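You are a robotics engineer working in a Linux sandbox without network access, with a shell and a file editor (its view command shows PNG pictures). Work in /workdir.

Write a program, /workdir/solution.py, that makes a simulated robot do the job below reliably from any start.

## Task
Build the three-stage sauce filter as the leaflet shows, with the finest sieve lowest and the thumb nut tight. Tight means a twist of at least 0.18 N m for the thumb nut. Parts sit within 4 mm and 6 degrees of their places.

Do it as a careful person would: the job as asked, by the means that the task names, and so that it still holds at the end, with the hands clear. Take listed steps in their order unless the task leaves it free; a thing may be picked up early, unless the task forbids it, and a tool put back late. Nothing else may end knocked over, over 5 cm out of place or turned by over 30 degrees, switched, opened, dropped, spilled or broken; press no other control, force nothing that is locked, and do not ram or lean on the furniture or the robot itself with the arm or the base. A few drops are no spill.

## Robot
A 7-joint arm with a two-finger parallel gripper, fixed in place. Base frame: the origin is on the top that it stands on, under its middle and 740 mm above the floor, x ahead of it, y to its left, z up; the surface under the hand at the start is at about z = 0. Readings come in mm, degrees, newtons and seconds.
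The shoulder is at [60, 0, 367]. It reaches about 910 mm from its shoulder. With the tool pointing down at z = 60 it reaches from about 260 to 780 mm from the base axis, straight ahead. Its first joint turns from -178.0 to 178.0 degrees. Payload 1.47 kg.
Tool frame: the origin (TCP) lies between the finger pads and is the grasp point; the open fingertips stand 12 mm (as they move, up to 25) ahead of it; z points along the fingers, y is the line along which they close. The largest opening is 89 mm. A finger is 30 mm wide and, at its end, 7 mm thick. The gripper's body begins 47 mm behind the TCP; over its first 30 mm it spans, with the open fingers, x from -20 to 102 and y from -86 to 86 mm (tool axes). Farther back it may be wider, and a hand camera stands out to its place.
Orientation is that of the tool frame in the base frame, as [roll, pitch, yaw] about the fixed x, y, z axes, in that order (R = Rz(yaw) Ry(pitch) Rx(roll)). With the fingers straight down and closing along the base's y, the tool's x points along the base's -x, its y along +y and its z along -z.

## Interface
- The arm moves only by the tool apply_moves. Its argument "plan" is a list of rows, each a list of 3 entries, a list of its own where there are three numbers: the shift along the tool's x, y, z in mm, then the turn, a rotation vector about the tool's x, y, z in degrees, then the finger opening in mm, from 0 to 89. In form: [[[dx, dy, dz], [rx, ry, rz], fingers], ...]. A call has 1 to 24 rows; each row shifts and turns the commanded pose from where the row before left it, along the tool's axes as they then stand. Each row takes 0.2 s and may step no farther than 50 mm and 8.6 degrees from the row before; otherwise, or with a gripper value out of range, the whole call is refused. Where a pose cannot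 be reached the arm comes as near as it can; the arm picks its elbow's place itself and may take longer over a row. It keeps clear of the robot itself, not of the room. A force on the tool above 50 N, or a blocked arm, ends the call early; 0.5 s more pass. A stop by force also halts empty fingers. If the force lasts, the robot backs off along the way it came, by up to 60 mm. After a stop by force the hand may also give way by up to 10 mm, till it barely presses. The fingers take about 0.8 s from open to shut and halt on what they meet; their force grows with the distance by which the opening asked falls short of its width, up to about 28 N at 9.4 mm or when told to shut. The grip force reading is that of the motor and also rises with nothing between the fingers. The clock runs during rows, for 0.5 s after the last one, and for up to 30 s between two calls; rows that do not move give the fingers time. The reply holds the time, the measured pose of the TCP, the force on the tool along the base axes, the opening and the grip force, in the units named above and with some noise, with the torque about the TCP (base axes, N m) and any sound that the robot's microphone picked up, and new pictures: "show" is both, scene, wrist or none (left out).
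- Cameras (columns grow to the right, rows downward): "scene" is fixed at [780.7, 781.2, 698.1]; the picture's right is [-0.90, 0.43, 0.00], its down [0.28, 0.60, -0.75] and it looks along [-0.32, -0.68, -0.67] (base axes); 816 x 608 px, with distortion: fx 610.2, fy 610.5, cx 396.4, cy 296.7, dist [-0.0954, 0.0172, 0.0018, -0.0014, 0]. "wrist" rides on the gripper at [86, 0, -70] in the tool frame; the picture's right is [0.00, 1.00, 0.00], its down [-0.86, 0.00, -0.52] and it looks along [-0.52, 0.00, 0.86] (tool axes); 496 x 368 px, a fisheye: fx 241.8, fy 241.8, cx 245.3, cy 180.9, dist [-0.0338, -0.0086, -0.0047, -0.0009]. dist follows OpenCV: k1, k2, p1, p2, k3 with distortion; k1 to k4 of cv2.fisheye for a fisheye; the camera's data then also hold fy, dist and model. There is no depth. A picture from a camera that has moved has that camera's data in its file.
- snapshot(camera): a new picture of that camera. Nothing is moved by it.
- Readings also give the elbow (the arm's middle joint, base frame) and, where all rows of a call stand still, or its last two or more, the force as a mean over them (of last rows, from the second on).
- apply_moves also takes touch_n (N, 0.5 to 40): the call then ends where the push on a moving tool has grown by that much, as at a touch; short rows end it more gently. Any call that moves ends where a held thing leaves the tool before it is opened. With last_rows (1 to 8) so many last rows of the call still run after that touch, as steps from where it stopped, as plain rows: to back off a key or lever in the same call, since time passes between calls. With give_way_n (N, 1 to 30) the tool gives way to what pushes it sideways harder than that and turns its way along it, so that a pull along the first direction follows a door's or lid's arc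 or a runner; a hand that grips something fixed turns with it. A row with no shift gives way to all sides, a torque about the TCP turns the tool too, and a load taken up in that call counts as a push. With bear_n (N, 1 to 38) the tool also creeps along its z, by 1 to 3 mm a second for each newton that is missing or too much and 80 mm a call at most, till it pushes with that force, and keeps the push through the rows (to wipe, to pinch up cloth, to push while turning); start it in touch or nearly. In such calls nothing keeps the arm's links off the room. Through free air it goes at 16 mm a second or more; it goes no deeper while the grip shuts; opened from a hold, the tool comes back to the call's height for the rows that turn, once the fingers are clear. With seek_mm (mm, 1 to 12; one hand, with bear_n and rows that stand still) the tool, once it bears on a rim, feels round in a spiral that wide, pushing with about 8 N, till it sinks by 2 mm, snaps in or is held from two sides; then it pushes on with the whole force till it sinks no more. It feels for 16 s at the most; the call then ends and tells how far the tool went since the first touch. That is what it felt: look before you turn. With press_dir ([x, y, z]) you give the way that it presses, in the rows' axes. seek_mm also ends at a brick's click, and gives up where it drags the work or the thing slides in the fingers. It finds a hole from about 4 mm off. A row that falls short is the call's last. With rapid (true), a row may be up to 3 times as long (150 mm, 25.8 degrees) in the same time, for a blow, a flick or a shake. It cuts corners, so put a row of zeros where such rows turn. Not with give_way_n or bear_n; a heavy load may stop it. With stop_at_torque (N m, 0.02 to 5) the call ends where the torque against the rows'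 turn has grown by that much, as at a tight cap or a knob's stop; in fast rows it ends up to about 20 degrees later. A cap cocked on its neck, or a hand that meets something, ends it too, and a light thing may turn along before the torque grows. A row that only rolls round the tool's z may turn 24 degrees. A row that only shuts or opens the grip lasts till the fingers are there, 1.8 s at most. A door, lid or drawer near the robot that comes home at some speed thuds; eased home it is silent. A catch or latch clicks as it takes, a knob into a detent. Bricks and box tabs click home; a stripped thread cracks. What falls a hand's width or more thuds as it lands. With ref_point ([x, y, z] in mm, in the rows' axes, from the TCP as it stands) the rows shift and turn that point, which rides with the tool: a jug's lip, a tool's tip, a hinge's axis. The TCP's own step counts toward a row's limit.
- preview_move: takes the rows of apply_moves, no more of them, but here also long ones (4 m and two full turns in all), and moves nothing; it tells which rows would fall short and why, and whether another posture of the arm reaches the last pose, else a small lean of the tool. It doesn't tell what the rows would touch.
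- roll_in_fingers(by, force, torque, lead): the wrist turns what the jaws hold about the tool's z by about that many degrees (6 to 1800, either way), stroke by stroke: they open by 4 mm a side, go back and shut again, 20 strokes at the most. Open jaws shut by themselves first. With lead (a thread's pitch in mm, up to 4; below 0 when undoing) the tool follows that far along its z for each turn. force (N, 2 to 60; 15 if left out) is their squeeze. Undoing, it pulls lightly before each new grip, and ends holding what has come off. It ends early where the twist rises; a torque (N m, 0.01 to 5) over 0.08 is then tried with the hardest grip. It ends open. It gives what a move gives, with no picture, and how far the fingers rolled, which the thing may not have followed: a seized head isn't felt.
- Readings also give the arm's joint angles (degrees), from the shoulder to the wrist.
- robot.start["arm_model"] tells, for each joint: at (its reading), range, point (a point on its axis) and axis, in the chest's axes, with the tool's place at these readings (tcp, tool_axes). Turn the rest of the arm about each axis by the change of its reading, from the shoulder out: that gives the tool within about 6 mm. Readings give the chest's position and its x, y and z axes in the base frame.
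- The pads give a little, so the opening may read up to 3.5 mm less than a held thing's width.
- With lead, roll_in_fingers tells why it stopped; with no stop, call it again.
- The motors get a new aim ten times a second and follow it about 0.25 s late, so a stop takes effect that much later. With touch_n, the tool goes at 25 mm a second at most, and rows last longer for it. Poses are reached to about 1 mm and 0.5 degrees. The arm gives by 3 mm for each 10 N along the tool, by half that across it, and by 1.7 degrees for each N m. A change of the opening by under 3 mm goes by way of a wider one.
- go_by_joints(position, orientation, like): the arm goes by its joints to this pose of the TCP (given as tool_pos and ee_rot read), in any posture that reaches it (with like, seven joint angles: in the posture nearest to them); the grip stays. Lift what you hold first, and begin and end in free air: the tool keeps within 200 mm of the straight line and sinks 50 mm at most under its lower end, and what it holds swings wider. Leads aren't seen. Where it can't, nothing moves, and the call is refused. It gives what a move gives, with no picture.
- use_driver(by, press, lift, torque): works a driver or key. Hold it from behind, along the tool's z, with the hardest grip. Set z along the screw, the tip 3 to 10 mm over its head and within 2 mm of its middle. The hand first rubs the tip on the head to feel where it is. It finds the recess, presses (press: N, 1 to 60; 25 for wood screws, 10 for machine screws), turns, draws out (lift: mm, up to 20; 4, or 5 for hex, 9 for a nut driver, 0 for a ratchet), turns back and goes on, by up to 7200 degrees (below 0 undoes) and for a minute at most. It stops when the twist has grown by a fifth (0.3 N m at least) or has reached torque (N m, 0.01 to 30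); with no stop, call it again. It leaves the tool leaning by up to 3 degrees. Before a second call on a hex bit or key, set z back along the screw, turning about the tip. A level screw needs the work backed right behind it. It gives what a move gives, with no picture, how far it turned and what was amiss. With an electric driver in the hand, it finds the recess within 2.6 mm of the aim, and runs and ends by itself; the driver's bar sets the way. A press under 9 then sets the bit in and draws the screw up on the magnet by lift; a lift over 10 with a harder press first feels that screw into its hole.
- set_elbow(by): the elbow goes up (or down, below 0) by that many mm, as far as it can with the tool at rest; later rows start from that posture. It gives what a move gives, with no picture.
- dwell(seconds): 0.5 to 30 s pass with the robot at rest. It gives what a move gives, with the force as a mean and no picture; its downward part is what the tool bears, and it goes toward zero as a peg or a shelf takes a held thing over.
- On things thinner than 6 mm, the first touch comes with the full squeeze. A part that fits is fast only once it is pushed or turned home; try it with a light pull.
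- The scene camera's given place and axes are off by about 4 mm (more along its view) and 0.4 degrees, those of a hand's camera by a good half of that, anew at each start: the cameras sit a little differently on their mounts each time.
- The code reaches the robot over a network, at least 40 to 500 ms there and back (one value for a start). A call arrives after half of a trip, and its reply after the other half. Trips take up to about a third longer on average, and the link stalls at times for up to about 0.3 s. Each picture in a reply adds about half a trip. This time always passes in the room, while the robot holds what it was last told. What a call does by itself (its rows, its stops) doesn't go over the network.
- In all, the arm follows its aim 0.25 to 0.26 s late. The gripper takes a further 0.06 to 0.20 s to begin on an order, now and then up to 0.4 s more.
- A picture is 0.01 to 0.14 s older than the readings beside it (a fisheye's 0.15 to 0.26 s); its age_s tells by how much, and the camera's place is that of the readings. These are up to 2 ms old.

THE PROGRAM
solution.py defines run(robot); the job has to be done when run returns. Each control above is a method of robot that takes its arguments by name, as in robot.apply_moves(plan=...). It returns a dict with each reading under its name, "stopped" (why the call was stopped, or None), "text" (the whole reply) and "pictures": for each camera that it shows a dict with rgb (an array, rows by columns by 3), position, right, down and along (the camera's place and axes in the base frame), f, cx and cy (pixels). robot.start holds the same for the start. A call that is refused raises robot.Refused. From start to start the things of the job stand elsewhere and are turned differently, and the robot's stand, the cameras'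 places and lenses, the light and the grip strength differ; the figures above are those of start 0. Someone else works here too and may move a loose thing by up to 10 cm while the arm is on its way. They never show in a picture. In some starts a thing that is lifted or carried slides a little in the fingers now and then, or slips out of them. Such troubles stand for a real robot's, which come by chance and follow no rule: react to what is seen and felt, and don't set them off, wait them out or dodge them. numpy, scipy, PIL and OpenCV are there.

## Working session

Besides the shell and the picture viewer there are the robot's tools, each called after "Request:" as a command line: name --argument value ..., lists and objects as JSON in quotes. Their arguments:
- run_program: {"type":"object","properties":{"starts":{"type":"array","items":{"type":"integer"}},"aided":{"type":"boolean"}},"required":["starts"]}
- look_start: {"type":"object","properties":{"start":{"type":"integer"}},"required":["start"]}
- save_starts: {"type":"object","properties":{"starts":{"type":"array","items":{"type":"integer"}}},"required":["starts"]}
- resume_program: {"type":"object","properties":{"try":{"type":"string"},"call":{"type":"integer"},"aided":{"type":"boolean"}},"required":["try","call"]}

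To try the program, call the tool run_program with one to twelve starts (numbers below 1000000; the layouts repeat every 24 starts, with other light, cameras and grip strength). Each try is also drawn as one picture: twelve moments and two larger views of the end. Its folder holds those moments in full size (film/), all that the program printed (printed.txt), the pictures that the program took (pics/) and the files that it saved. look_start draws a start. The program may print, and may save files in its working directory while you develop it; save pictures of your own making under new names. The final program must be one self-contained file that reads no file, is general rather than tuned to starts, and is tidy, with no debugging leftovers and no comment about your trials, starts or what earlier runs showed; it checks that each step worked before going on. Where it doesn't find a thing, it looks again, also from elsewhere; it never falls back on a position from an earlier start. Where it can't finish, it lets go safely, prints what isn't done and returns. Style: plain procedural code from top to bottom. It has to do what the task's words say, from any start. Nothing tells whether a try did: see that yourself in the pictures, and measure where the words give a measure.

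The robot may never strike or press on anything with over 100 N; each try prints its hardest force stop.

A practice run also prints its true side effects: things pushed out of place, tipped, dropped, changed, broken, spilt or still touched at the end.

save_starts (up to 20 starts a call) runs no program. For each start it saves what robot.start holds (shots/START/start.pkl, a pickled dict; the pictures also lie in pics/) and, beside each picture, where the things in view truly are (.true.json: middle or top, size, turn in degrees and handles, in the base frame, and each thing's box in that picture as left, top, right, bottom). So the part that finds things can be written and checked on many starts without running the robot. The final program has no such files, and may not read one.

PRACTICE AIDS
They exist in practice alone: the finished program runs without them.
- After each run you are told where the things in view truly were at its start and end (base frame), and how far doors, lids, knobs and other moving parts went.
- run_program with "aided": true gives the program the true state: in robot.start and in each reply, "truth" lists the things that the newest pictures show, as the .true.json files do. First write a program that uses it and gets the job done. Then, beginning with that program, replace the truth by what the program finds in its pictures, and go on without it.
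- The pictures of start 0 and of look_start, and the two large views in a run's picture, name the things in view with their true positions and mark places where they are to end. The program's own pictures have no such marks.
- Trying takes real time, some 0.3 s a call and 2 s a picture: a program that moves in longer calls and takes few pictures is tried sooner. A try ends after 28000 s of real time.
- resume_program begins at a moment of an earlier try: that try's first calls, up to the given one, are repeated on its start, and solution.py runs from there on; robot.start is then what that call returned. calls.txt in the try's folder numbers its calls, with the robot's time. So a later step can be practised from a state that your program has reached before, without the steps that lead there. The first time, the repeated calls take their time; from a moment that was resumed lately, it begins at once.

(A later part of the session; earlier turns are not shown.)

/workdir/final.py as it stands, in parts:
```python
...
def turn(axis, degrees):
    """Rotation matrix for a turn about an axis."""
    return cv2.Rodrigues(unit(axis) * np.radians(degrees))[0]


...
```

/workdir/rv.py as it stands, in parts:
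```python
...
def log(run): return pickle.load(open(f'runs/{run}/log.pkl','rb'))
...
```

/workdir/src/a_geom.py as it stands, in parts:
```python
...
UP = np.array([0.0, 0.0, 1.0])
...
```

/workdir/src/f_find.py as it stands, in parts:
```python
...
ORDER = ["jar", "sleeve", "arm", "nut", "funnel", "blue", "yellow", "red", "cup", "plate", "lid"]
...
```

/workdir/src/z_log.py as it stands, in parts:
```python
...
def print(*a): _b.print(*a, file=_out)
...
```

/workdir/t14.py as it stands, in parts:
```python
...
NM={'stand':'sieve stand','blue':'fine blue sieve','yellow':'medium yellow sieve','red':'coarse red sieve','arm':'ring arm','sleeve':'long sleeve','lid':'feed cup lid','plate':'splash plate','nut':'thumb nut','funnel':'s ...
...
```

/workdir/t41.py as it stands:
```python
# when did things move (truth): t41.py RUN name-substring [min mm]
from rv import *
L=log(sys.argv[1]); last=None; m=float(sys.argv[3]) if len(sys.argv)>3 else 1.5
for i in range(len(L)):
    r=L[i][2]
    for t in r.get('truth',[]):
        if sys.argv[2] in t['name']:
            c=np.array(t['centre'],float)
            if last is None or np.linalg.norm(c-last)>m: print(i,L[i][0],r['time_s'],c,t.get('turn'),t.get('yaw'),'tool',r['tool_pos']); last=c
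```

Request:
run_program --starts '[120,121,122,123,124,125,126,127,128,129,130,131]' --aided true

```text
start 120: the program ran to its end; ended at 592 s after 187 calls; force stops 0; side effects: none; picture: runs/017_start120/film.png
truly, at the start (base frame, mm): sieve stand middle [501.0, 168.0, 65.0], turned -134.0 degrees; catch jar middle [685.0, 431.0, 42.0], turned -136.0 degrees; long sleeve middle [484.0, 361.0, 41.0], turned -40.0 degrees; ring arm middle [717.0, 325.0, 23.0], turned 134.0 degrees; steel funnel middle [556.0, 306.0, 38.0], turned -136.0 degrees; fine blue sieve middle [272.0, 2.0, 23.0], turned -44.0 degrees; medium yellow sieve middle [375.0, 67.0, 23.0], turned 87.0 degrees; coarse red sieve middle [255.0, 144.0, 13.0], turned -54.0 degrees; feed cup middle [336.0, -162.0, 22.0], turned -62.0 degrees; splash plate middle [262.0, -108.0, 26.0], turned -107.0 degrees; feed cup lid middle [474.0, 12.0, 20.0], turned 65.0 degrees; thumb nut middle [588.0, 230.0, 22.0], turned -20.0 degrees; sieve board middle [311.0, -7.0, 5.0], turned -135.0 degrees; filter leaflet middle [708.0, -20.0, 133.0], turned -133.0 degrees; funnel board middle [655.0, 326.0, 23.0], turned -136.0 degrees
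truly, at the end (base frame, mm): sieve stand middle [503.0, 164.0, 65.0], turned -137.0 degrees; catch jar middle [481.0, 187.0, 45.0], turned -115.0 degrees; long sleeve middle [539.0, 126.0, 54.0], turned -74.0 degrees; ring arm middle [504.0, 164.0, 108.0], turned -138.0 degrees; steel funnel middle [484.0, 187.0, 95.0], turned -153.0 degrees; fine blue sieve middle [484.0, 187.0, 126.0], turned -30.0 degrees; medium yellow sieve middle [484.0, 187.0, 144.0], turned 101.0 degrees; coarse red sieve middle [484.0, 187.0, 162.0], turned -41.0 degrees; feed cup middle [483.0, 187.0, 189.0], turned 11.0 degrees; feed cup lid middle [482.0, 186.0, 217.0], turned 79.0 degrees; thumb nut middle [538.0, 125.0, 132.0], turned -63.0 degrees; funnel board middle [655.0, 326.0, 23.0], turned -136.0 degrees; filter leaflet middle [708.0, -20.0, 133.0], turned -133.0 degrees; sieve board middle [311.0, -7.0, 5.0], turned -135.0 degrees
cpu 99.5 fitted 11 The filter is built and the thumb nut is tight.

start 121: the program ran to its end; ended at 634 s after 186 calls; force stops 0; side effects: none; picture: runs/017_start121/film.png
truly, at the start (base frame, mm): sieve stand middle [513.0, 182.0, 65.0], turned -136.0 degrees; catch jar middle [803.0, 289.0, 32.0], turned 82.0 degrees; long sleeve middle [650.0, 410.0, 51.0], turned -135.0 degrees; ring arm middle [747.0, 369.0, 23.0], turned 135.0 degrees; steel funnel middle [595.0, 280.0, 36.0], turned 178.0 degrees; fine blue sieve middle [298.0, 69.0, 23.0], turned -44.0 degrees; medium yellow sieve middle [378.0, 134.0, 23.0], turned -136.0 degrees; coarse red sieve middle [357.0, -141.0, 13.0], turned 14.0 degrees; feed cup middle [296.0, -81.0, 32.0], turned 37.0 degrees; splash plate middle [397.0, -42.0,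 26.0], turned 23.0 degrees; feed cup lid middle [472.0, 29.0, 24.0], turned 89.0 degrees; thumb nut middle [696.0, 256.0, 22.0], turned -89.0 degrees; filter leaflet middle [718.0, -17.0, 133.0], turned -131.0 degrees; sieve board middle [349.0, 30.0, 5.0], turned -136.0 degrees
truly, at the end (base frame, mm): sieve stand middle [513.0, 178.0, 65.0], turned -137.0 degrees; catch jar middle [491.0, 200.0, 45.0], turned 94.0 degrees; long sleeve middle [549.0, 140.0, 54.0], turned -145.0 degrees; ring arm middle [514.0, 177.0, 108.0], turned -137.0 degrees; steel funnel middle [492.0, 199.0, 95.0], turned 160.0 degrees; fine blue sieve middle [493.0, 200.0, 126.0], turned -46.0 degrees; medium yellow sieve middle [493.0, 200.0, 144.0], turned -139.0 degrees; coarse red sieve middle [494.0, 201.0, 162.0], turned 56.0 degrees; feed cup middle [494.0, 201.0, 189.0], turned 65.0 degrees; feed cup lid middle [494.0, 201.0, 217.0], turned 101.0 degrees; thumb nut middle [549.0, 140.0, 132.0], turned 134.0 degrees; filter leaflet middle [718.0, -17.0, 133.0], turned -131.0 degrees; sieve board middle [349.0, 30.0, 5.0], turned -136.0 degrees; funnel board middle [686.0, 368.0, 23.0], turned -135.0 degrees
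cpu 89.8 fitted 11 The filter is built and the thumb nut is tight.

start 122: the program ran to its end; ended at 590 s after 191 calls; force stops 0; side effects: none; picture: runs/017_start122/film.png
truly, at the start (base frame, mm): sieve stand middle [489.0, 156.0, 65.0], turned -126.0 degrees; catch jar middle [679.0, 439.0, 42.0], turned -135.0 degrees; long sleeve middle [615.0, 375.0, 51.0], turned -135.0 degrees; ring arm middle [777.0, 314.0, 22.0], turned -139.0 degrees; steel funnel middle [551.0, 311.0, 38.0], turned -135.0 degrees; fine blue sieve middle [247.0, -84.0, 23.0], turned -110.0 degrees; medium yellow sieve middle [257.0, 134.0, 13.0], turned 146.0 degrees; coarse red sieve middle [279.0, 38.0, 23.0], turned -135.0 degrees; feed cup middle [340.0, -150.0, 23.0], turned 18.0 degrees; splash plate middle [374.0, 94.0, 26.0], turned -148.0 degrees; feed cup lid middle [453.0, 14.0, 24.0], turned -35.0 degrees; thumb nut middle [659.0, 224.0, 22.0], turned -80.0 degrees; filter leaflet middle [674.0, -39.0, 133.0], turned -139.0 degrees; sieve board middle [318.0, 0.0, 5.0], turned -135.0 degrees
truly, at the end (base frame, mm): sieve stand middle [490.0, 154.0, 65.0], turned -127.0 degrees; catch jar middle [464.0, 173.0, 45.0], turned -127.0 degrees; long sleeve middle [532.0, 122.0, 54.0], turned -172.0 degrees; ring arm middle [490.0, 154.0, 108.0], turned -128.0 degrees; steel funnel middle [466.0, 173.0, 95.0], turned -172.0 degrees; fine blue sieve middle [466.0, 173.0, 126.0], turned -88.0 degrees; medium yellow sieve middle [465.0, 173.0, 144.0], turned 175.0 degrees; coarse red sieve middle [465.0, 172.0, 162.0], turned -126.0 degrees; feed cup middle [464.0, 172.0, 189.0], turned 97.0 degrees; feed cup lid middle [464.0, 172.0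, 217.0], turned -12.0 degrees; thumb nut middle [531.0, 122.0, 132.0], turned -131.0 degrees; filter leaflet middle [674.0, -39.0, 133.0], turned -139.0 degrees; sieve board middle [318.0, 0.0, 5.0], turned -135.0 degrees; funnel board middle [650.0, 333.0, 23.0], turned -135.0 degrees
cpu 94.7 fitted 11 The filter is built and the thumb nut is tight.

start 123: the program ran to its end; ended at 625 s after 180 calls; force stops 0; side effects: none; picture: runs/017_start123/film.png
truly, at the start (base frame, mm): sieve stand middle [450.0, 133.0, 65.0], turned -132.0 degrees; catch jar middle [637.0, 400.0, 42.0], turned -137.0 degrees; long sleeve middle [624.0, 208.0, 51.0], turned 153.0 degrees; ring arm middle [719.0, 242.0, 21.0], turned 37.0 degrees; steel funnel middle [506.0, 278.0, 38.0], turned -137.0 degrees; fine blue sieve middle [219.0, -18.0, 23.0], turned 60.0 degrees; medium yellow sieve middle [327.0, 37.0, 23.0], turned -45.0 degrees; coarse red sieve middle [211.0, 108.0, 13.0], turned 105.0 degrees; feed cup middle [306.0, -201.0, 22.0], turned 52.0 degrees; splash plate middle [304.0, -71.0, 26.0], turned -135.0 degrees; feed cup lid middle [411.0, -33.0, 24.0], turned 29.0 degrees; thumb nut middle [536.0, 192.0, 22.0], turned -19.0 degrees; filter leaflet middle [629.0, -78.0, 133.0], turned -127.0 degrees; sieve board middle [276.0, -42.0, 5.0], turned -135.0 degrees
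truly, at the end (base frame, mm): sieve stand middle [451.0, 133.0, 65.0], turned -132.0 degrees; catch jar middle [429.0, 153.0, 45.0], turned -179.0 degrees; long sleeve middle [490.0, 97.0, 54.0], turned 141.0 degrees; ring arm middle [451.0, 132.0, 108.0], turned -132.0 degrees; steel funnel middle [428.0, 153.0, 95.0], turned 165.0 degrees; fine blue sieve middle [428.0, 154.0, 126.0], turned 93.0 degrees; medium yellow sieve middle [428.0, 154.0, 144.0], turned -42.0 degrees; coarse red sieve middle [428.0, 154.0, 162.0], turned 93.0 degrees; feed cup middle [428.0, 154.0, 189.0], turned 69.0 degrees; feed cup lid middle [427.0, 154.0, 217.0], turned 77.0 degrees; thumb nut middle [490.0, 98.0, 132.0], turned 91.0 degrees; filter leaflet middle [629.0, -78.0, 133.0], turned -127.0 degrees; funnel board middle [605.0, 295.0, 23.0], turned -137.0 degrees; sieve board middle [276.0, -42.0, 5.0], turned -135.0 degrees
cpu 95.9 fitted 11 The filter is built and the thumb nut is tight.

start 124: the program ran to its end; ended at 720 s after 204 calls; force stops 0; side effects: none; picture: runs/017_start124/film.png
truly, at the start (base frame, mm): sieve stand middle [266.0, -349.0, 65.0], turned -90.0 degrees; catch jar middle [187.0, -2.0, 42.0], turned -88.0 degrees; long sleeve middle [158.0, -293.0, 13.0], turned 178.0 degrees; ring arm middle [375.0, -48.0, 19.0], turned 117.0 degrees; steel funnel middle [194.0, -182.0, 38.0], turned -88.0 degrees; fine blue sieve middle [170.0, -678.0, 23.0], turned -90.0 degrees; medium yellow sieve middle [170.0, -492.0, 23.0], turned -90.0 degrees; coarse red sieve middle [148.0, -581.0, 23.0], turned -70.0 degrees; feed cup middle [303.0, -614.0, 32.0], turned 150.0 degrees; splash plate middle [360.0, -707.0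, 16.0], turned -42.0 degrees; feed cup lid middle [300.0, -487.0, 24.0], turned 52.0 degrees; thumb nut middle [324.0, -183.0, 22.0], turned 41.0 degrees; funnel board middle [246.0, -94.0, 23.0], turned -88.0 degrees; filter leaflet middle [501.0, -352.0, 133.0], turned -87.0 degrees
truly, at the end (base frame, mm): sieve stand middle [265.0, -346.0, 65.0], turned -88.0 degrees; catch jar middle [236.0, -347.0, 45.0], turned -175.0 degrees; long sleeve middle [318.0, -344.0, 54.0], turned 45.0 degrees; ring arm middle [266.0, -346.0, 108.0], turned -89.0 degrees; steel funnel middle [235.0, -346.0, 95.0], turned -57.0 degrees; fine blue sieve middle [235.0, -346.0, 126.0], turned 33.0 degrees; medium yellow sieve middle [235.0, -346.0, 144.0], turned -132.0 degrees; coarse red sieve middle [236.0, -345.0, 162.0], turned -55.0 degrees; feed cup middle [237.0, -345.0, 189.0], turned 151.0 degrees; feed cup lid middle [237.0, -345.0, 217.0], turned 38.0 degrees; thumb nut middle [318.0, -345.0, 132.0], turned 161.0 degrees; filter leaflet middle [501.0, -352.0, 133.0], turned -87.0 degrees; sieve board middle [225.0, -585.0, 5.0], turned -90.0 degrees; funnel board middle [246.0, -94.0, 23.0], turned -88.0 degrees
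cpu 103.4 fitted 11 The filter is built and the thumb nut is tight.

start 125: the program ran to its end; ended at 640 s after 194 calls; force stops 0; side effects: none; picture: runs/017_start125/film.png
truly, at the start (base frame, mm): sieve stand middle [507.0, -133.0, 65.0], turned -35.0 degrees; catch jar middle [198.0, 42.0, 42.0], turned -45.0 degrees; long sleeve middle [471.0, 15.0, 41.0], turned -144.0 degrees; ring arm middle [303.0, 76.0, 23.0], turned -135.0 degrees; steel funnel middle [404.0, -50.0, 36.0], turned -45.0 degrees; fine blue sieve middle [670.0, -430.0, 23.0], turned -45.0 degrees; medium yellow sieve middle [496.0, -383.0, 13.0], turned -162.0 degrees; coarse red sieve middle [604.0, -364.0, 23.0], turned -45.0 degrees; feed cup middle [810.0, -298.0, 22.0], turned -123.0 degrees; splash plate middle [672.0, -297.0, 26.0], turned -45.0 degrees; feed cup lid middle [608.0, -243.0, 24.0], turned 88.0 degrees; thumb nut middle [665.0, -180.0, 12.0], turned 108.0 degrees; filter leaflet middle [643.0, 87.0, 133.0], turned -49.0 degrees; funnel board middle [304.0, 14.0, 23.0], turned -45.0 degrees
truly, at the end (base frame, mm): sieve stand middle [511.0, -128.0, 65.0], turned -29.0 degrees; catch jar middle [496.0, -154.0, 45.0], turned -89.0 degrees; long sleeve middle [537.0, -82.0, 54.0], turned -161.0 degrees; ring arm middle [511.0, -127.0, 108.0], turned -30.0 degrees; steel funnel middle [496.0, -154.0, 95.0], turned -59.0 degrees; fine blue sieve middle [496.0, -154.0, 126.0], turned -30.0 degrees; medium yellow sieve middle [496.0, -153.0, 144.0], turned -117.0 degrees; coarse red sieve middle [496.0, -153.0, 162.0], turned -31.0 degrees; feed cup middle [496.0, -153.0, 189.0], turned 27.0 degrees; feed cup lid middle [496.0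, -153.0, 217.0], turned 89.0 degrees; thumb nut middle [537.0, -82.0, 132.0], turned 97.0 degrees; filter leaflet middle [643.0, 87.0, 133.0], turned -49.0 degrees; sieve board middle [643.0, -325.0, 5.0], turned -45.0 degrees; funnel board middle [304.0, 14.0, 23.0], turned -45.0 degrees
cpu 93.8 fitted 11 The filter is built and the thumb nut is tight.

start 126: the program ran to its end; ended at 683 s after 203 calls; force stops 0; side effects: none; picture: runs/017_start126/film.png
truly, at the start (base frame, mm): sieve stand middle [536.0, 202.0, 65.0], turned -140.0 degrees; catch jar middle [714.0, 474.0, 42.0], turned -135.0 degrees; long sleeve middle [704.0, 222.0, 41.0], turned 116.0 degrees; ring arm middle [747.0, 369.0, 23.0], turned 135.0 degrees; steel funnel middle [587.0, 347.0, 38.0], turned -135.0 degrees; fine blue sieve middle [240.0, -31.0, 23.0], turned -123.0 degrees; medium yellow sieve middle [307.0, 94.0, 23.0], turned 130.0 degrees; coarse red sieve middle [389.0, -141.0, 13.0], turned -9.0 degrees; feed cup middle [319.0, -83.0, 32.0], turned -123.0 degrees; splash plate middle [422.0, -19.0, 26.0], turned 29.0 degrees; feed cup lid middle [421.0, 72.0, 24.0], turned -123.0 degrees; thumb nut middle [506.0, 59.0, 15.0], turned 4.0 degrees; filter leaflet middle [682.0, -16.0, 133.0], turned -140.0 degrees; sieve board middle [337.0, 16.0, 5.0], turned -123.0 degrees
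truly, at the end (base frame, mm): sieve stand middle [544.0, 196.0, 65.0], turned -148.0 degrees; catch jar middle [527.0, 223.0, 45.0], turned -163.0 degrees; long sleeve middle [571.0, 152.0, 54.0], turned 109.0 degrees; ring arm middle [544.0, 196.0, 108.0], turned -148.0 degrees; steel funnel middle [528.0, 222.0, 95.0], turned -145.0 degrees; fine blue sieve middle [528.0, 222.0, 126.0], turned -107.0 degrees; medium yellow sieve middle [528.0, 223.0, 144.0], turned 132.0 degrees; coarse red sieve middle [528.0, 222.0, 162.0], turned 22.0 degrees; feed cup middle [528.0, 222.0, 189.0], turned -84.0 degrees; feed cup lid middle [528.0, 222.0, 217.0], turned -121.0 degrees; thumb nut middle [572.0, 152.0, 132.0], turned -68.0 degrees; filter leaflet middle [682.0, -16.0, 133.0], turned -140.0 degrees; funnel board middle [686.0, 368.0, 23.0], turned -135.0 degrees; sieve board middle [337.0, 16.0, 5.0], turned -123.0 degrees
cpu 111.9 fitted 11 The filter is built and the thumb nut is tight.

start 127: the program ran to its end; ended at 631 s after 203 calls; force stops 0; side effects: none; picture: runs/017_start127/film.png
truly, at the start (base frame, mm): sieve stand middle [457.0, 145.0, 65.0], turned 48.0 degrees; catch jar middle [643.0, 403.0, 42.0], turned -135.0 degrees; long sleeve middle [652.0, 170.0, 41.0], turned 100.0 degrees; ring arm middle [742.0, 262.0, 20.0], turned 125.0 degrees; steel funnel middle [516.0, 276.0, 38.0], turned -135.0 degrees; fine blue sieve middle [355.0, -162.0, 13.0], turned 175.0 degrees; medium yellow sieve middle [236.0, 103.0, 13.0], turned -120.0 degrees; coarse red sieve middle [216.0, -6.0, 23.0], turned 1.0 degrees; feed cup middle [204.0, -186.0, 28.0], turned 16.0 degrees; splash plate middle [288.0, -105.0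, 26.0], turned -90.0 degrees; feed cup lid middle [406.0, -55.0, 22.0], turned 151.0 degrees; thumb nut middle [578.0, 200.0, 22.0], turned -135.0 degrees; sieve board middle [276.0, -42.0, 5.0], turned -135.0 degrees; filter leaflet middle [670.0, -53.0, 133.0], turned -132.0 degrees
truly, at the end (base frame, mm): sieve stand middle [453.0, 145.0, 65.0], turned 48.0 degrees; catch jar middle [475.0, 125.0, 45.0], turned -87.0 degrees; long sleeve middle [414.0, 181.0, 54.0], turned 67.0 degrees; ring arm middle [453.0, 145.0, 108.0], turned 48.0 degrees; steel funnel middle [475.0, 124.0, 95.0], turned -163.0 degrees; fine blue sieve middle [476.0, 124.0, 126.0], turned -171.0 degrees; medium yellow sieve middle [476.0, 124.0, 144.0], turned -87.0 degrees; coarse red sieve middle [476.0, 124.0, 162.0], turned 26.0 degrees; feed cup middle [475.0, 124.0, 189.0], turned 125.0 degrees; feed cup lid middle [474.0, 124.0, 217.0], turned -124.0 degrees; thumb nut middle [414.0, 180.0, 132.0], turned -148.0 degrees; filter leaflet middle [670.0, -53.0, 133.0], turned -132.0 degrees; funnel board middle [615.0, 297.0, 23.0], turned -135.0 degrees; sieve board middle [276.0, -42.0, 5.0], turned -135.0 degrees
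cpu 116.6 fitted 11 The lid slipped out of the fingers.|The filter is built and the thumb nut is tight.

start 128: the program ran to its end; ended at 635 s after 219 calls; force stops 0; side effects: none; picture: runs/017_start128/film.png
truly, at the start (base frame, mm): sieve stand middle [484.0, 238.0, 65.0], turned -132.0 degrees; catch jar middle [679.0, 509.0, 42.0], turned -135.0 degrees; long sleeve middle [580.0, 321.0, 51.0], turned 70.0 degrees; ring arm middle [798.0, 345.0, 18.0], turned 73.0 degrees; steel funnel middle [551.0, 382.0, 38.0], turned -135.0 degrees; fine blue sieve middle [371.0, -74.0, 13.0], turned -59.0 degrees; medium yellow sieve middle [338.0, 168.0, 23.0], turned -135.0 degrees; coarse red sieve middle [265.0, 86.0, 23.0], turned 36.0 degrees; feed cup middle [274.0, -30.0, 32.0], turned -135.0 degrees; splash plate middle [360.0, 53.0, 26.0], turned 90.0 degrees; feed cup lid middle [427.0, 113.0, 24.0], turned 77.0 degrees; thumb nut middle [649.0, 223.0, 17.0], turned 55.0 degrees; filter leaflet middle [645.0, 29.0, 133.0], turned -132.0 degrees; sieve board middle [311.0, 64.0, 5.0], turned -135.0 degrees
truly, at the end (base frame, mm): sieve stand middle [484.0, 238.0, 65.0], turned -132.0 degrees; catch jar middle [461.0, 258.0, 45.0], turned -120.0 degrees; long sleeve middle [522.0, 203.0, 54.0], turned 72.0 degrees; ring arm middle [485.0, 238.0, 108.0], turned -133.0 degrees; steel funnel middle [463.0, 259.0, 95.0], turned -132.0 degrees; fine blue sieve middle [463.0, 259.0, 126.0], turned 3.0 degrees; medium yellow sieve middle [463.0, 259.0, 144.0], turned -133.0 degrees; coarse red sieve middle [463.0, 258.0, 162.0], turned 39.0 degrees; feed cup middle [463.0, 259.0, 189.0], turned -103.0 degrees; feed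 cup lid middle [462.0, 259.0, 217.0], turned 109.0 degrees; thumb nut middle [523.0, 202.0, 132.0], turned 81.0 degrees; filter leaflet middle [645.0, 29.0, 133.0], turned -132.0 degrees; funnel board middle [650.0, 403.0, 23.0], turned -135.0 degrees; sieve board middle [311.0, 64.0, 5.0], turned -135.0 degrees
cpu 127.4 fitted 11 REFUSED go_by_joints it found no way there; nothing moved|The filter is built and the thumb nut is tight.

start 129: the program ran to its end; ended at 606 s after 197 calls; force stops 0; side effects: none; picture: runs/017_start129/film.png
truly, at the start (base frame, mm): sieve stand middle [506.0, 157.0, 65.0], turned -140.0 degrees; catch jar middle [679.0, 439.0, 42.0], turned -135.0 degrees; long sleeve middle [615.0, 375.0, 51.0], turned -135.0 degrees; ring arm middle [785.0, 331.0, 23.0], turned 47.0 degrees; steel funnel middle [654.0, 190.0, 26.0], turned 134.0 degrees; fine blue sieve middle [205.0, -38.0, 23.0], turned -138.0 degrees; medium yellow sieve middle [390.0, 73.0, 23.0], turned 177.0 degrees; coarse red sieve middle [255.0, 31.0, 23.0], turned -40.0 degrees; feed cup middle [369.0, -119.0, 27.0], turned -34.0 degrees; splash plate middle [340.0, -23.0, 26.0], turned -159.0 degrees; feed cup lid middle [448.0, -15.0, 24.0], turned -26.0 degrees; thumb nut middle [588.0, 236.0, 22.0], turned -46.0 degrees; sieve board middle [311.0, -17.0, 5.0], turned -138.0 degrees; filter leaflet middle [694.0, -3.0, 133.0], turned -132.0 degrees
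truly, at the end (base frame, mm): sieve stand middle [506.0, 154.0, 65.0], turned -143.0 degrees; catch jar middle [486.0, 178.0, 45.0], turned -125.0 degrees; long sleeve middle [537.0, 112.0, 54.0], turned -154.0 degrees; ring arm middle [506.0, 153.0, 108.0], turned -143.0 degrees; steel funnel middle [488.0, 177.0, 95.0], turned 142.0 degrees; fine blue sieve middle [488.0, 178.0, 126.0], turned -116.0 degrees; medium yellow sieve middle [488.0, 179.0, 144.0], turned -176.0 degrees; coarse red sieve middle [488.0, 178.0, 162.0], turned -32.0 degrees; feed cup middle [487.0, 178.0, 189.0], turned -5.0 degrees; feed cup lid middle [487.0, 178.0, 217.0], turned -19.0 degrees; thumb nut middle [538.0, 112.0, 132.0], turned -82.0 degrees; filter leaflet middle [694.0, -3.0, 133.0], turned -132.0 degrees; funnel board middle [650.0, 333.0, 23.0], turned -135.0 degrees; sieve board middle [311.0, -17.0, 5.0], turned -138.0 degrees
cpu 108.1 fitted 11 The cup slipped out of the fingers.|The filter is built and the thumb nut is tight.

start 130: the program ran to its end; ended at 757 s after 234 calls; force stops 0; side effects: none; picture: runs/017_start130/film.png
truly, at the start (base frame, mm): sieve stand middle [483.0, -147.0, 65.0], turned -45.0 degrees; catch jar middle [199.0, 70.0, 42.0], turned -47.0 degrees; long sleeve middle [428.0, -107.0, 24.0], turned 41.0 degrees; ring arm middle [300.0, 149.0, 23.0], turned 40.0 degrees; steel funnel middle [378.0, 63.0, 36.0], turned -42.0 degrees; fine blue sieve middle [670.0, -430.0, 23.0], turned -45.0 degrees; medium yellow sieve middle [539.0, -298.0, 23.0], turned -45.0 degrees; coarse red sieve middle [605.0, -364.0, 23.0], turned -45.0 degrees; feed cup middle [785.0, -309.0, 28.0], turned 1.0 degrees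; splash plate middle [698.0, -261.0, 26.0], turned 83.0 degrees; feed cup lid middle [628.0, -168.0, 21.0], turned 20.0 degrees; thumb nut middle [466.0, -27.0, 15.0], turned -135.0 degrees; funnel board middle [304.0, 38.0, 23.0], turned -47.0 degrees; filter leaflet middle [700.0, 28.0, 133.0], turned -44.0 degrees
truly, at the end (base frame, mm): sieve stand middle [482.0, -145.0, 65.0], turned -44.0 degrees; catch jar middle [461.0, -166.0, 45.0], turned -122.0 degrees; long sleeve middle [519.0, -107.0, 54.0], turned -44.0 degrees; ring arm middle [483.0, -144.0, 108.0], turned -44.0 degrees; steel funnel middle [461.0, -166.0, 95.0], turned -72.0 degrees; fine blue sieve middle [461.0, -166.0, 126.0], turned -45.0 degrees; medium yellow sieve middle [460.0, -166.0, 144.0], turned -43.0 degrees; coarse red sieve middle [460.0, -166.0, 162.0], turned -45.0 degrees; feed cup middle [460.0, -166.0, 189.0], turned 117.0 degrees; feed cup lid middle [460.0, -166.0, 217.0], turned -49.0 degrees; thumb nut middle [519.0, -107.0, 132.0], turned 93.0 degrees; filter leaflet middle [700.0, 28.0, 133.0], turned -44.0 degrees; sieve board middle [643.0, -325.0, 5.0], turned -45.0 degrees; funnel board middle [304.0, 38.0, 23.0], turned -47.0 degrees
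cpu 137.8 fitted 11 REFUSED go_by_joints it found no way there; nothing moved|The filter is built and the thumb nut is tight.

start 131: the program ran to its end; ended at 810 s after 249 calls; force stops 0; side effects: none; picture: runs/017_start131/film.png
truly, at the start (base frame, mm): sieve stand middle [490.0, 225.0, 65.0], turned -135.0 degrees; catch jar middle [679.0, 509.0, 42.0], turned -135.0 degrees; long sleeve middle [524.0, 244.0, 26.0], turned 151.0 degrees; ring arm middle [712.0, 404.0, 23.0], turned 135.0 degrees; steel funnel middle [551.0, 382.0, 38.0], turned -135.0 degrees; fine blue sieve middle [223.0, 52.0, 23.0], turned -136.0 degrees; medium yellow sieve middle [257.0, 206.0, 13.0], turned -86.0 degrees; coarse red sieve middle [290.0, 117.0, 23.0], turned -136.0 degrees; feed cup middle [328.0, -22.0, 32.0], turned 7.0 degrees; splash plate middle [427.0, 46.0, 26.0], turned -174.0 degrees; feed cup lid middle [388.0, 150.0, 24.0], turned -77.0 degrees; thumb nut middle [631.0, 232.0, 12.0], turned 48.0 degrees; funnel board middle [650.0, 403.0, 23.0], turned -135.0 degrees; sieve board middle [328.0, 77.0, 5.0], turned -136.0 degrees; filter leaflet middle [659.0, 11.0, 133.0], turned -131.0 degrees
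truly, at the end (base frame, mm): sieve stand middle [492.0, 220.0, 65.0], turned -137.0 degrees; catch jar middle [470.0, 242.0, 45.0], turned -113.0 degrees; long sleeve middle [528.0, 181.0, 54.0], turned 94.0 degrees; ring arm middle [492.0, 219.0, 108.0], turned -137.0 degrees; steel funnel middle [473.0, 241.0, 95.0], turned -124.0 degrees; fine blue sieve middle [472.0, 242.0, 126.0], turned -142.0 degrees; medium yellow sieve middle [472.0, 242.0, 144.0], turned -74.0 degrees; coarse red sieve middle [472.0, 242.0, 162.0], turned -138.0 degrees; feed cup middle [472.0, 243.0, 189.0], turned 35.0 degrees; feed cup lid middle [472.0, 242.0, 217.0], turned -97.0 degrees; thumb nut middle [528.0, 182.0, 132.0], turned 34.0 degrees; filter leaflet middle [659.0, 11.0, 133.0], turned -131.0 degrees; sieve board middle [328.0, 77.0, 5.0], turned -136.0 degrees; funnel board middle [650.0, 403.0, 23.0], turned -135.0 degrees
cpu 130.1 fitted 11 The sleeve slipped out of the fingers.|REFUSED go_by_joints it found no way there; nothing moved|The sleeve slipped out of the fingers.|The filter is built and the thumb nut is tight.
```

```bash
cd /workdir && cat > t51.py <<'E'
# end offsets in the stand's frame
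from t14 import *
for run in sys.argv[1:]:
    L=log(run); tr={}
    for e in L:
        for t in e[2].get('truth',[]): tr[t['name']]=t
    s=tr['sieve stand']; R=turn(UP,s['yaw']-90); post=np.array(s['centre'])-R@[51.35,0,0]; out=[]
    for n in ORDER:
        t=tr[NM[n]]; d=R.T@(np.array(t['centre'])-post)-[{'sleeve':0,'nut':0,'arm':52}.get(n,83),0,0]
        out.append(f"{n[:3]} {d[0]:.0f},{d[1]:.0f}"+(f"/{t['tilt']}°" if t['tilt']%180 else ''))
    print(run[9:],*out,'armyaw',(tr['ring arm']['yaw']-s['yaw']+180)%360-180)
E
python t51.py $(ls runs | grep ^017); for r in 120 125 126 131; do echo $r; python t41.py 017_start$r 'sieve stand' 1.2 | cut -c1-60; grep -E "(pushed|sought|pull|rolled) (nut|arm|sleeve|jar)" runs/017_start$r/out.txt | cut -c1-52 | paste -sd'|'; done
```

```text
120 jar 0,0 sle -1,-0 arm -1,-1 nut -1,1 fun -2,-2 blu -2,-2 yel -2,-2 red -2,-2 cup -1,-1 pla -2,-0 lid -1,0 armyaw -1.0
121 jar -1,1 sle -1,-0 arm -2,-0 nut -1,-0 fun -2,1 blu -2,-0 yel -2,-0 red -2,-2 cup -2,-2 pla -1,-1 lid -2,-2 armyaw 0.0
122 jar 1,0 sle -1,0 arm -1,-0 nut -1,1 fun -1,-1 blu -1,-1 yel -0,-0 red -1,1 cup -0,1 pla -1,2 lid -0,1 armyaw -1.0
123 jar -2,-0 sle -2,1 arm -1,1 nut -1,-0 fun -1,1 blu -1,-0 yel -1,-0 red -1,-0 cup -1,-0 pla -1,1 lid 0,0 armyaw 0.0
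124 jar -3,-0 sle -2,-0 arm -2,0 nut -2,1 fun -2,-1 blu -2,-1 yel -2,-1 red -3,-2 cup -4,-2 pla -4,-1 lid -4,-2 armyaw -1.0
125 jar -2,-1 sle -1,0 arm -2,-0 nut -1,0 fun -2,-1 blu -2,-1 yel -3,-1 red -3,-1 cup -3,-1 pla -2,-1 lid -3,-1 armyaw -1.0
126 jar 0,0 sle -0,0 arm -1,-0 nut -1,-0 fun -1,-0 blu -1,-0 yel -0,-1 red -1,-0 cup -1,-0 pla -1,1 lid -1,-0 armyaw 0.0
127 jar -2,-0 sle -2,1 arm -1,0 nut -1,-0 fun -1,-1 blu -1,-0 yel -1,-0 red -1,-0 cup -1,-1 pla -1,-2 lid -2,-2 armyaw 0.0
128 jar -1,1 sle -0,1 arm -1,-1 nut -2,1 fun -2,-2 blu -2,-2 yel -2,-2 red -3,-1 cup -2,-2 pla -2,-0 lid -1,-1 armyaw -1.0
129 jar -0,2 sle -1,1 arm -1,1 nut -1,-0 fun -2,1 blu -2,-0 yel -1,-1 red -2,-0 cup -1,1 pla -0,2 lid -1,1 armyaw 0.0
130 jar -2,-1 sle -2,0 arm -2,0 nut -2,0 fun -2,-1 blu -2,-1 yel -1,-1 red -1,-1 cup -1,-1 pla -1,-1 lid -1,-1 armyaw 0.0
131 jar -1,1 sle -2,0 arm -1,1 nut -1,-0 fun -3,-0 blu -2,-0 yel -2,-0 red -2,-0 cup -1,-1 pla 0,-1 lid -2,-0 armyaw 0.0
120
0 start 0.0 [501. 168.  65.] None -134.0 tool [457.5, 69.5, 
58 apply_moves 191.0 [502. 164.  65.] None -137.0 tool [538.
#22 t76 pushed jar 5.55 [0.1, -1.8, 5.6] tilt 0.1@-8|#27 t83 pushed jar 3.60 [-0.3, 0.0, 3.6] tilt 0.3@18|#28 t100 sought jar 0.43 [0.2, 2.3, 0.4] tilt 0.7@11|#41 t130 pushed sleeve 106.44 [-0.5, 0.2, 106.4] til|#42 t141 sought sleeve 26.76 [-1.7, -0.4, 26.8] tilt|#43 t144 pushed sleeve 0.26 [-1.8, -0.2, 0.3] tilt 0|#57 t173 pushed arm 15.89 [-0.2, 1.6, 15.9] tilt 0.5|#58 t191 sought arm -1.52 [-4.3, 6.1, -1.5] tilt 0.1|#72 t218 pushed nut 7.65 [0.6, -0.5, 7.6] tilt 0.1@1|#72 t218 sought nut 7.65 [0.6, -0.5, 7.6] tilt 0.1@1|#74 t225 pull nut 6.50 [0.4, -1.0, 7.1] tilt 0.2@111|#78 t292 rolled nut 980.00 [538.0, 125.7, 156.8] til|#79 t353 rolled nut 900.00 [538.4, 125.1, 153.8] til|#80 t378 rolled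 nut 135.00 [538.3, 125.2, 152.7] til
125
0 start 0.0 [ 507. -133.   65.] None -35.0 tool [460.1, 51.1
76 apply_moves 231.8 [ 511. -130.   65.] None -30.0 tool [53
78 apply_moves 239.0 [ 511. -128.   65.] None -29.0 tool [53
#20 t76 pushed jar 1.56 [-0.4, 0.4, 1.6] tilt 0.1@89|#35 t108 pushed sleeve 106.28 [-0.1, 1.0, 106.3] til|#36 t120 sought sleeve 26.78 [0.4, -0.9, 26.8] tilt |#37 t123 pushed sleeve -0.12 [0.2, -0.5, -0.1] tilt |#52 t155 pushed arm 25.41 [0.1, -0.5, 25.4] tilt 0.1|#53 t167 sought arm 0.26 [-2.4, 0.2, 0.3] tilt 0.7@-|#75 t214 pushed nut 7.47 [-0.2, -0.1, 7.5] tilt 0.1@|#76 t232 sought nut 7.27 [-4.8, -2.2, 7.3] tilt 0.3@|#78 t239 pull nut 1.64 [-6.5, -4.3, 7.1] tilt 0.4@74|#82 t307 rolled nut 1020.00 [536.2, -82.6, 155.7] ti|#83 t369 rolled nut 900.00 [536.8, -82.3, 152.8] til|#84 t393 rolled nut 110.00 [536.4, -82.2, 152.8] til
126
0 start 0.0 [536. 202.  65.] None -140.0 tool [448.6, -114.3
40 apply_moves 142.0 [536. 199.  65.] None -142.0 tool [568.
55 apply_moves 195.7 [543. 196.  65.] None -148.0 tool [572.
56 apply_moves 198.2 [544. 197.  65.] None -148.0 tool [573.
#24 t82 pushed jar 1.21 [-0.2, -0.5, 1.2] tilt 0.2@-|#39 t122 pushed sleeve 38.02 [0.5, 1.2, 38.0] tilt 0|#40 t142 sought sleeve 0.12 [-2.3, 5.0, 0.1] tilt 0.|#54 t176 pushed arm 24.36 [0.2, -0.1, 24.4] tilt 0.1|#55 t196 sought arm 1.25 [-6.8, 1.8, 1.3] tilt 1.0@8|#87 t276 pushed nut 7.51 [-0.0, 0.2, 7.5] tilt 0.1@-|#87 t276 sought nut 7.51 [-0.0, 0.2, 7.5] tilt 0.1@-|#89 t283 pull nut 6.52 [0.7, 0.0, 7.0] tilt 0.4@-147|#93 t351 rolled nut 1060.00 [571.5, 152.1, 154.8] ti|#94 t413 rolled nut 900.00 [571.7, 152.0, 151.8] til|#95 t437 rolled nut 86.00 [571.9, 151.8, 151.9] tilt
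131
0 start 0.0 [490. 225.  65.] None -135.0 tool [461.5, 268.7,
97 apply_moves 314.6 [489. 223.  65.] None -136.0 tool [526.
112 apply_moves 365.9 [491. 220.  65.] None -136.0 tool [530
#75 t222 pushed jar 4.86 [-0.3, -1.4, 4.9] tilt 0.2@|#80 t232 pushed jar 4.94 [-0.1, -1.0, 4.9] tilt 0.3@|#81 t250 sought jar 1.95 [-1.2, -0.1, 1.9] tilt 1.9@|#94 t282 pushed sleeve 105.75 [1.3, -1.1, 105.8] til|#95 t294 sought sleeve 26.15 [0.2, 0.1, 26.2] tilt 0|#96 t297 pushed sleeve 4.35 [0.5, 0.1, 4.4] tilt 0.3|#97 t315 sought sleeve -1.35 [-2.0, 1.9, -1.3] tilt |#111 t347 pushed arm 15.63 [-1.0, -0.3, 15.6] tilt 0|#112 t366 sought arm 0.32 [-4.9, 1.1, 0.3] tilt 0.8@|#127 t399 pushed nut 7.06 [0.0, -0.3, 7.1] tilt 0.3@|#127 t399 sought nut 7.06 [0.0, -0.3, 7.1] tilt 0.3@|#129 t406 pull nut 6.55 [1.0, 0.1, 6.6] tilt 0.2@69 |#133 t474 rolled nut 1070.00 [528.3, 182.0, 156.0] t|#134 t537 rolled nut 900.00 [528.4, 182.0, 153.0] ti|#135 t560 rolled nut 64.00 [528.3, 181.2, 153.0] til
```

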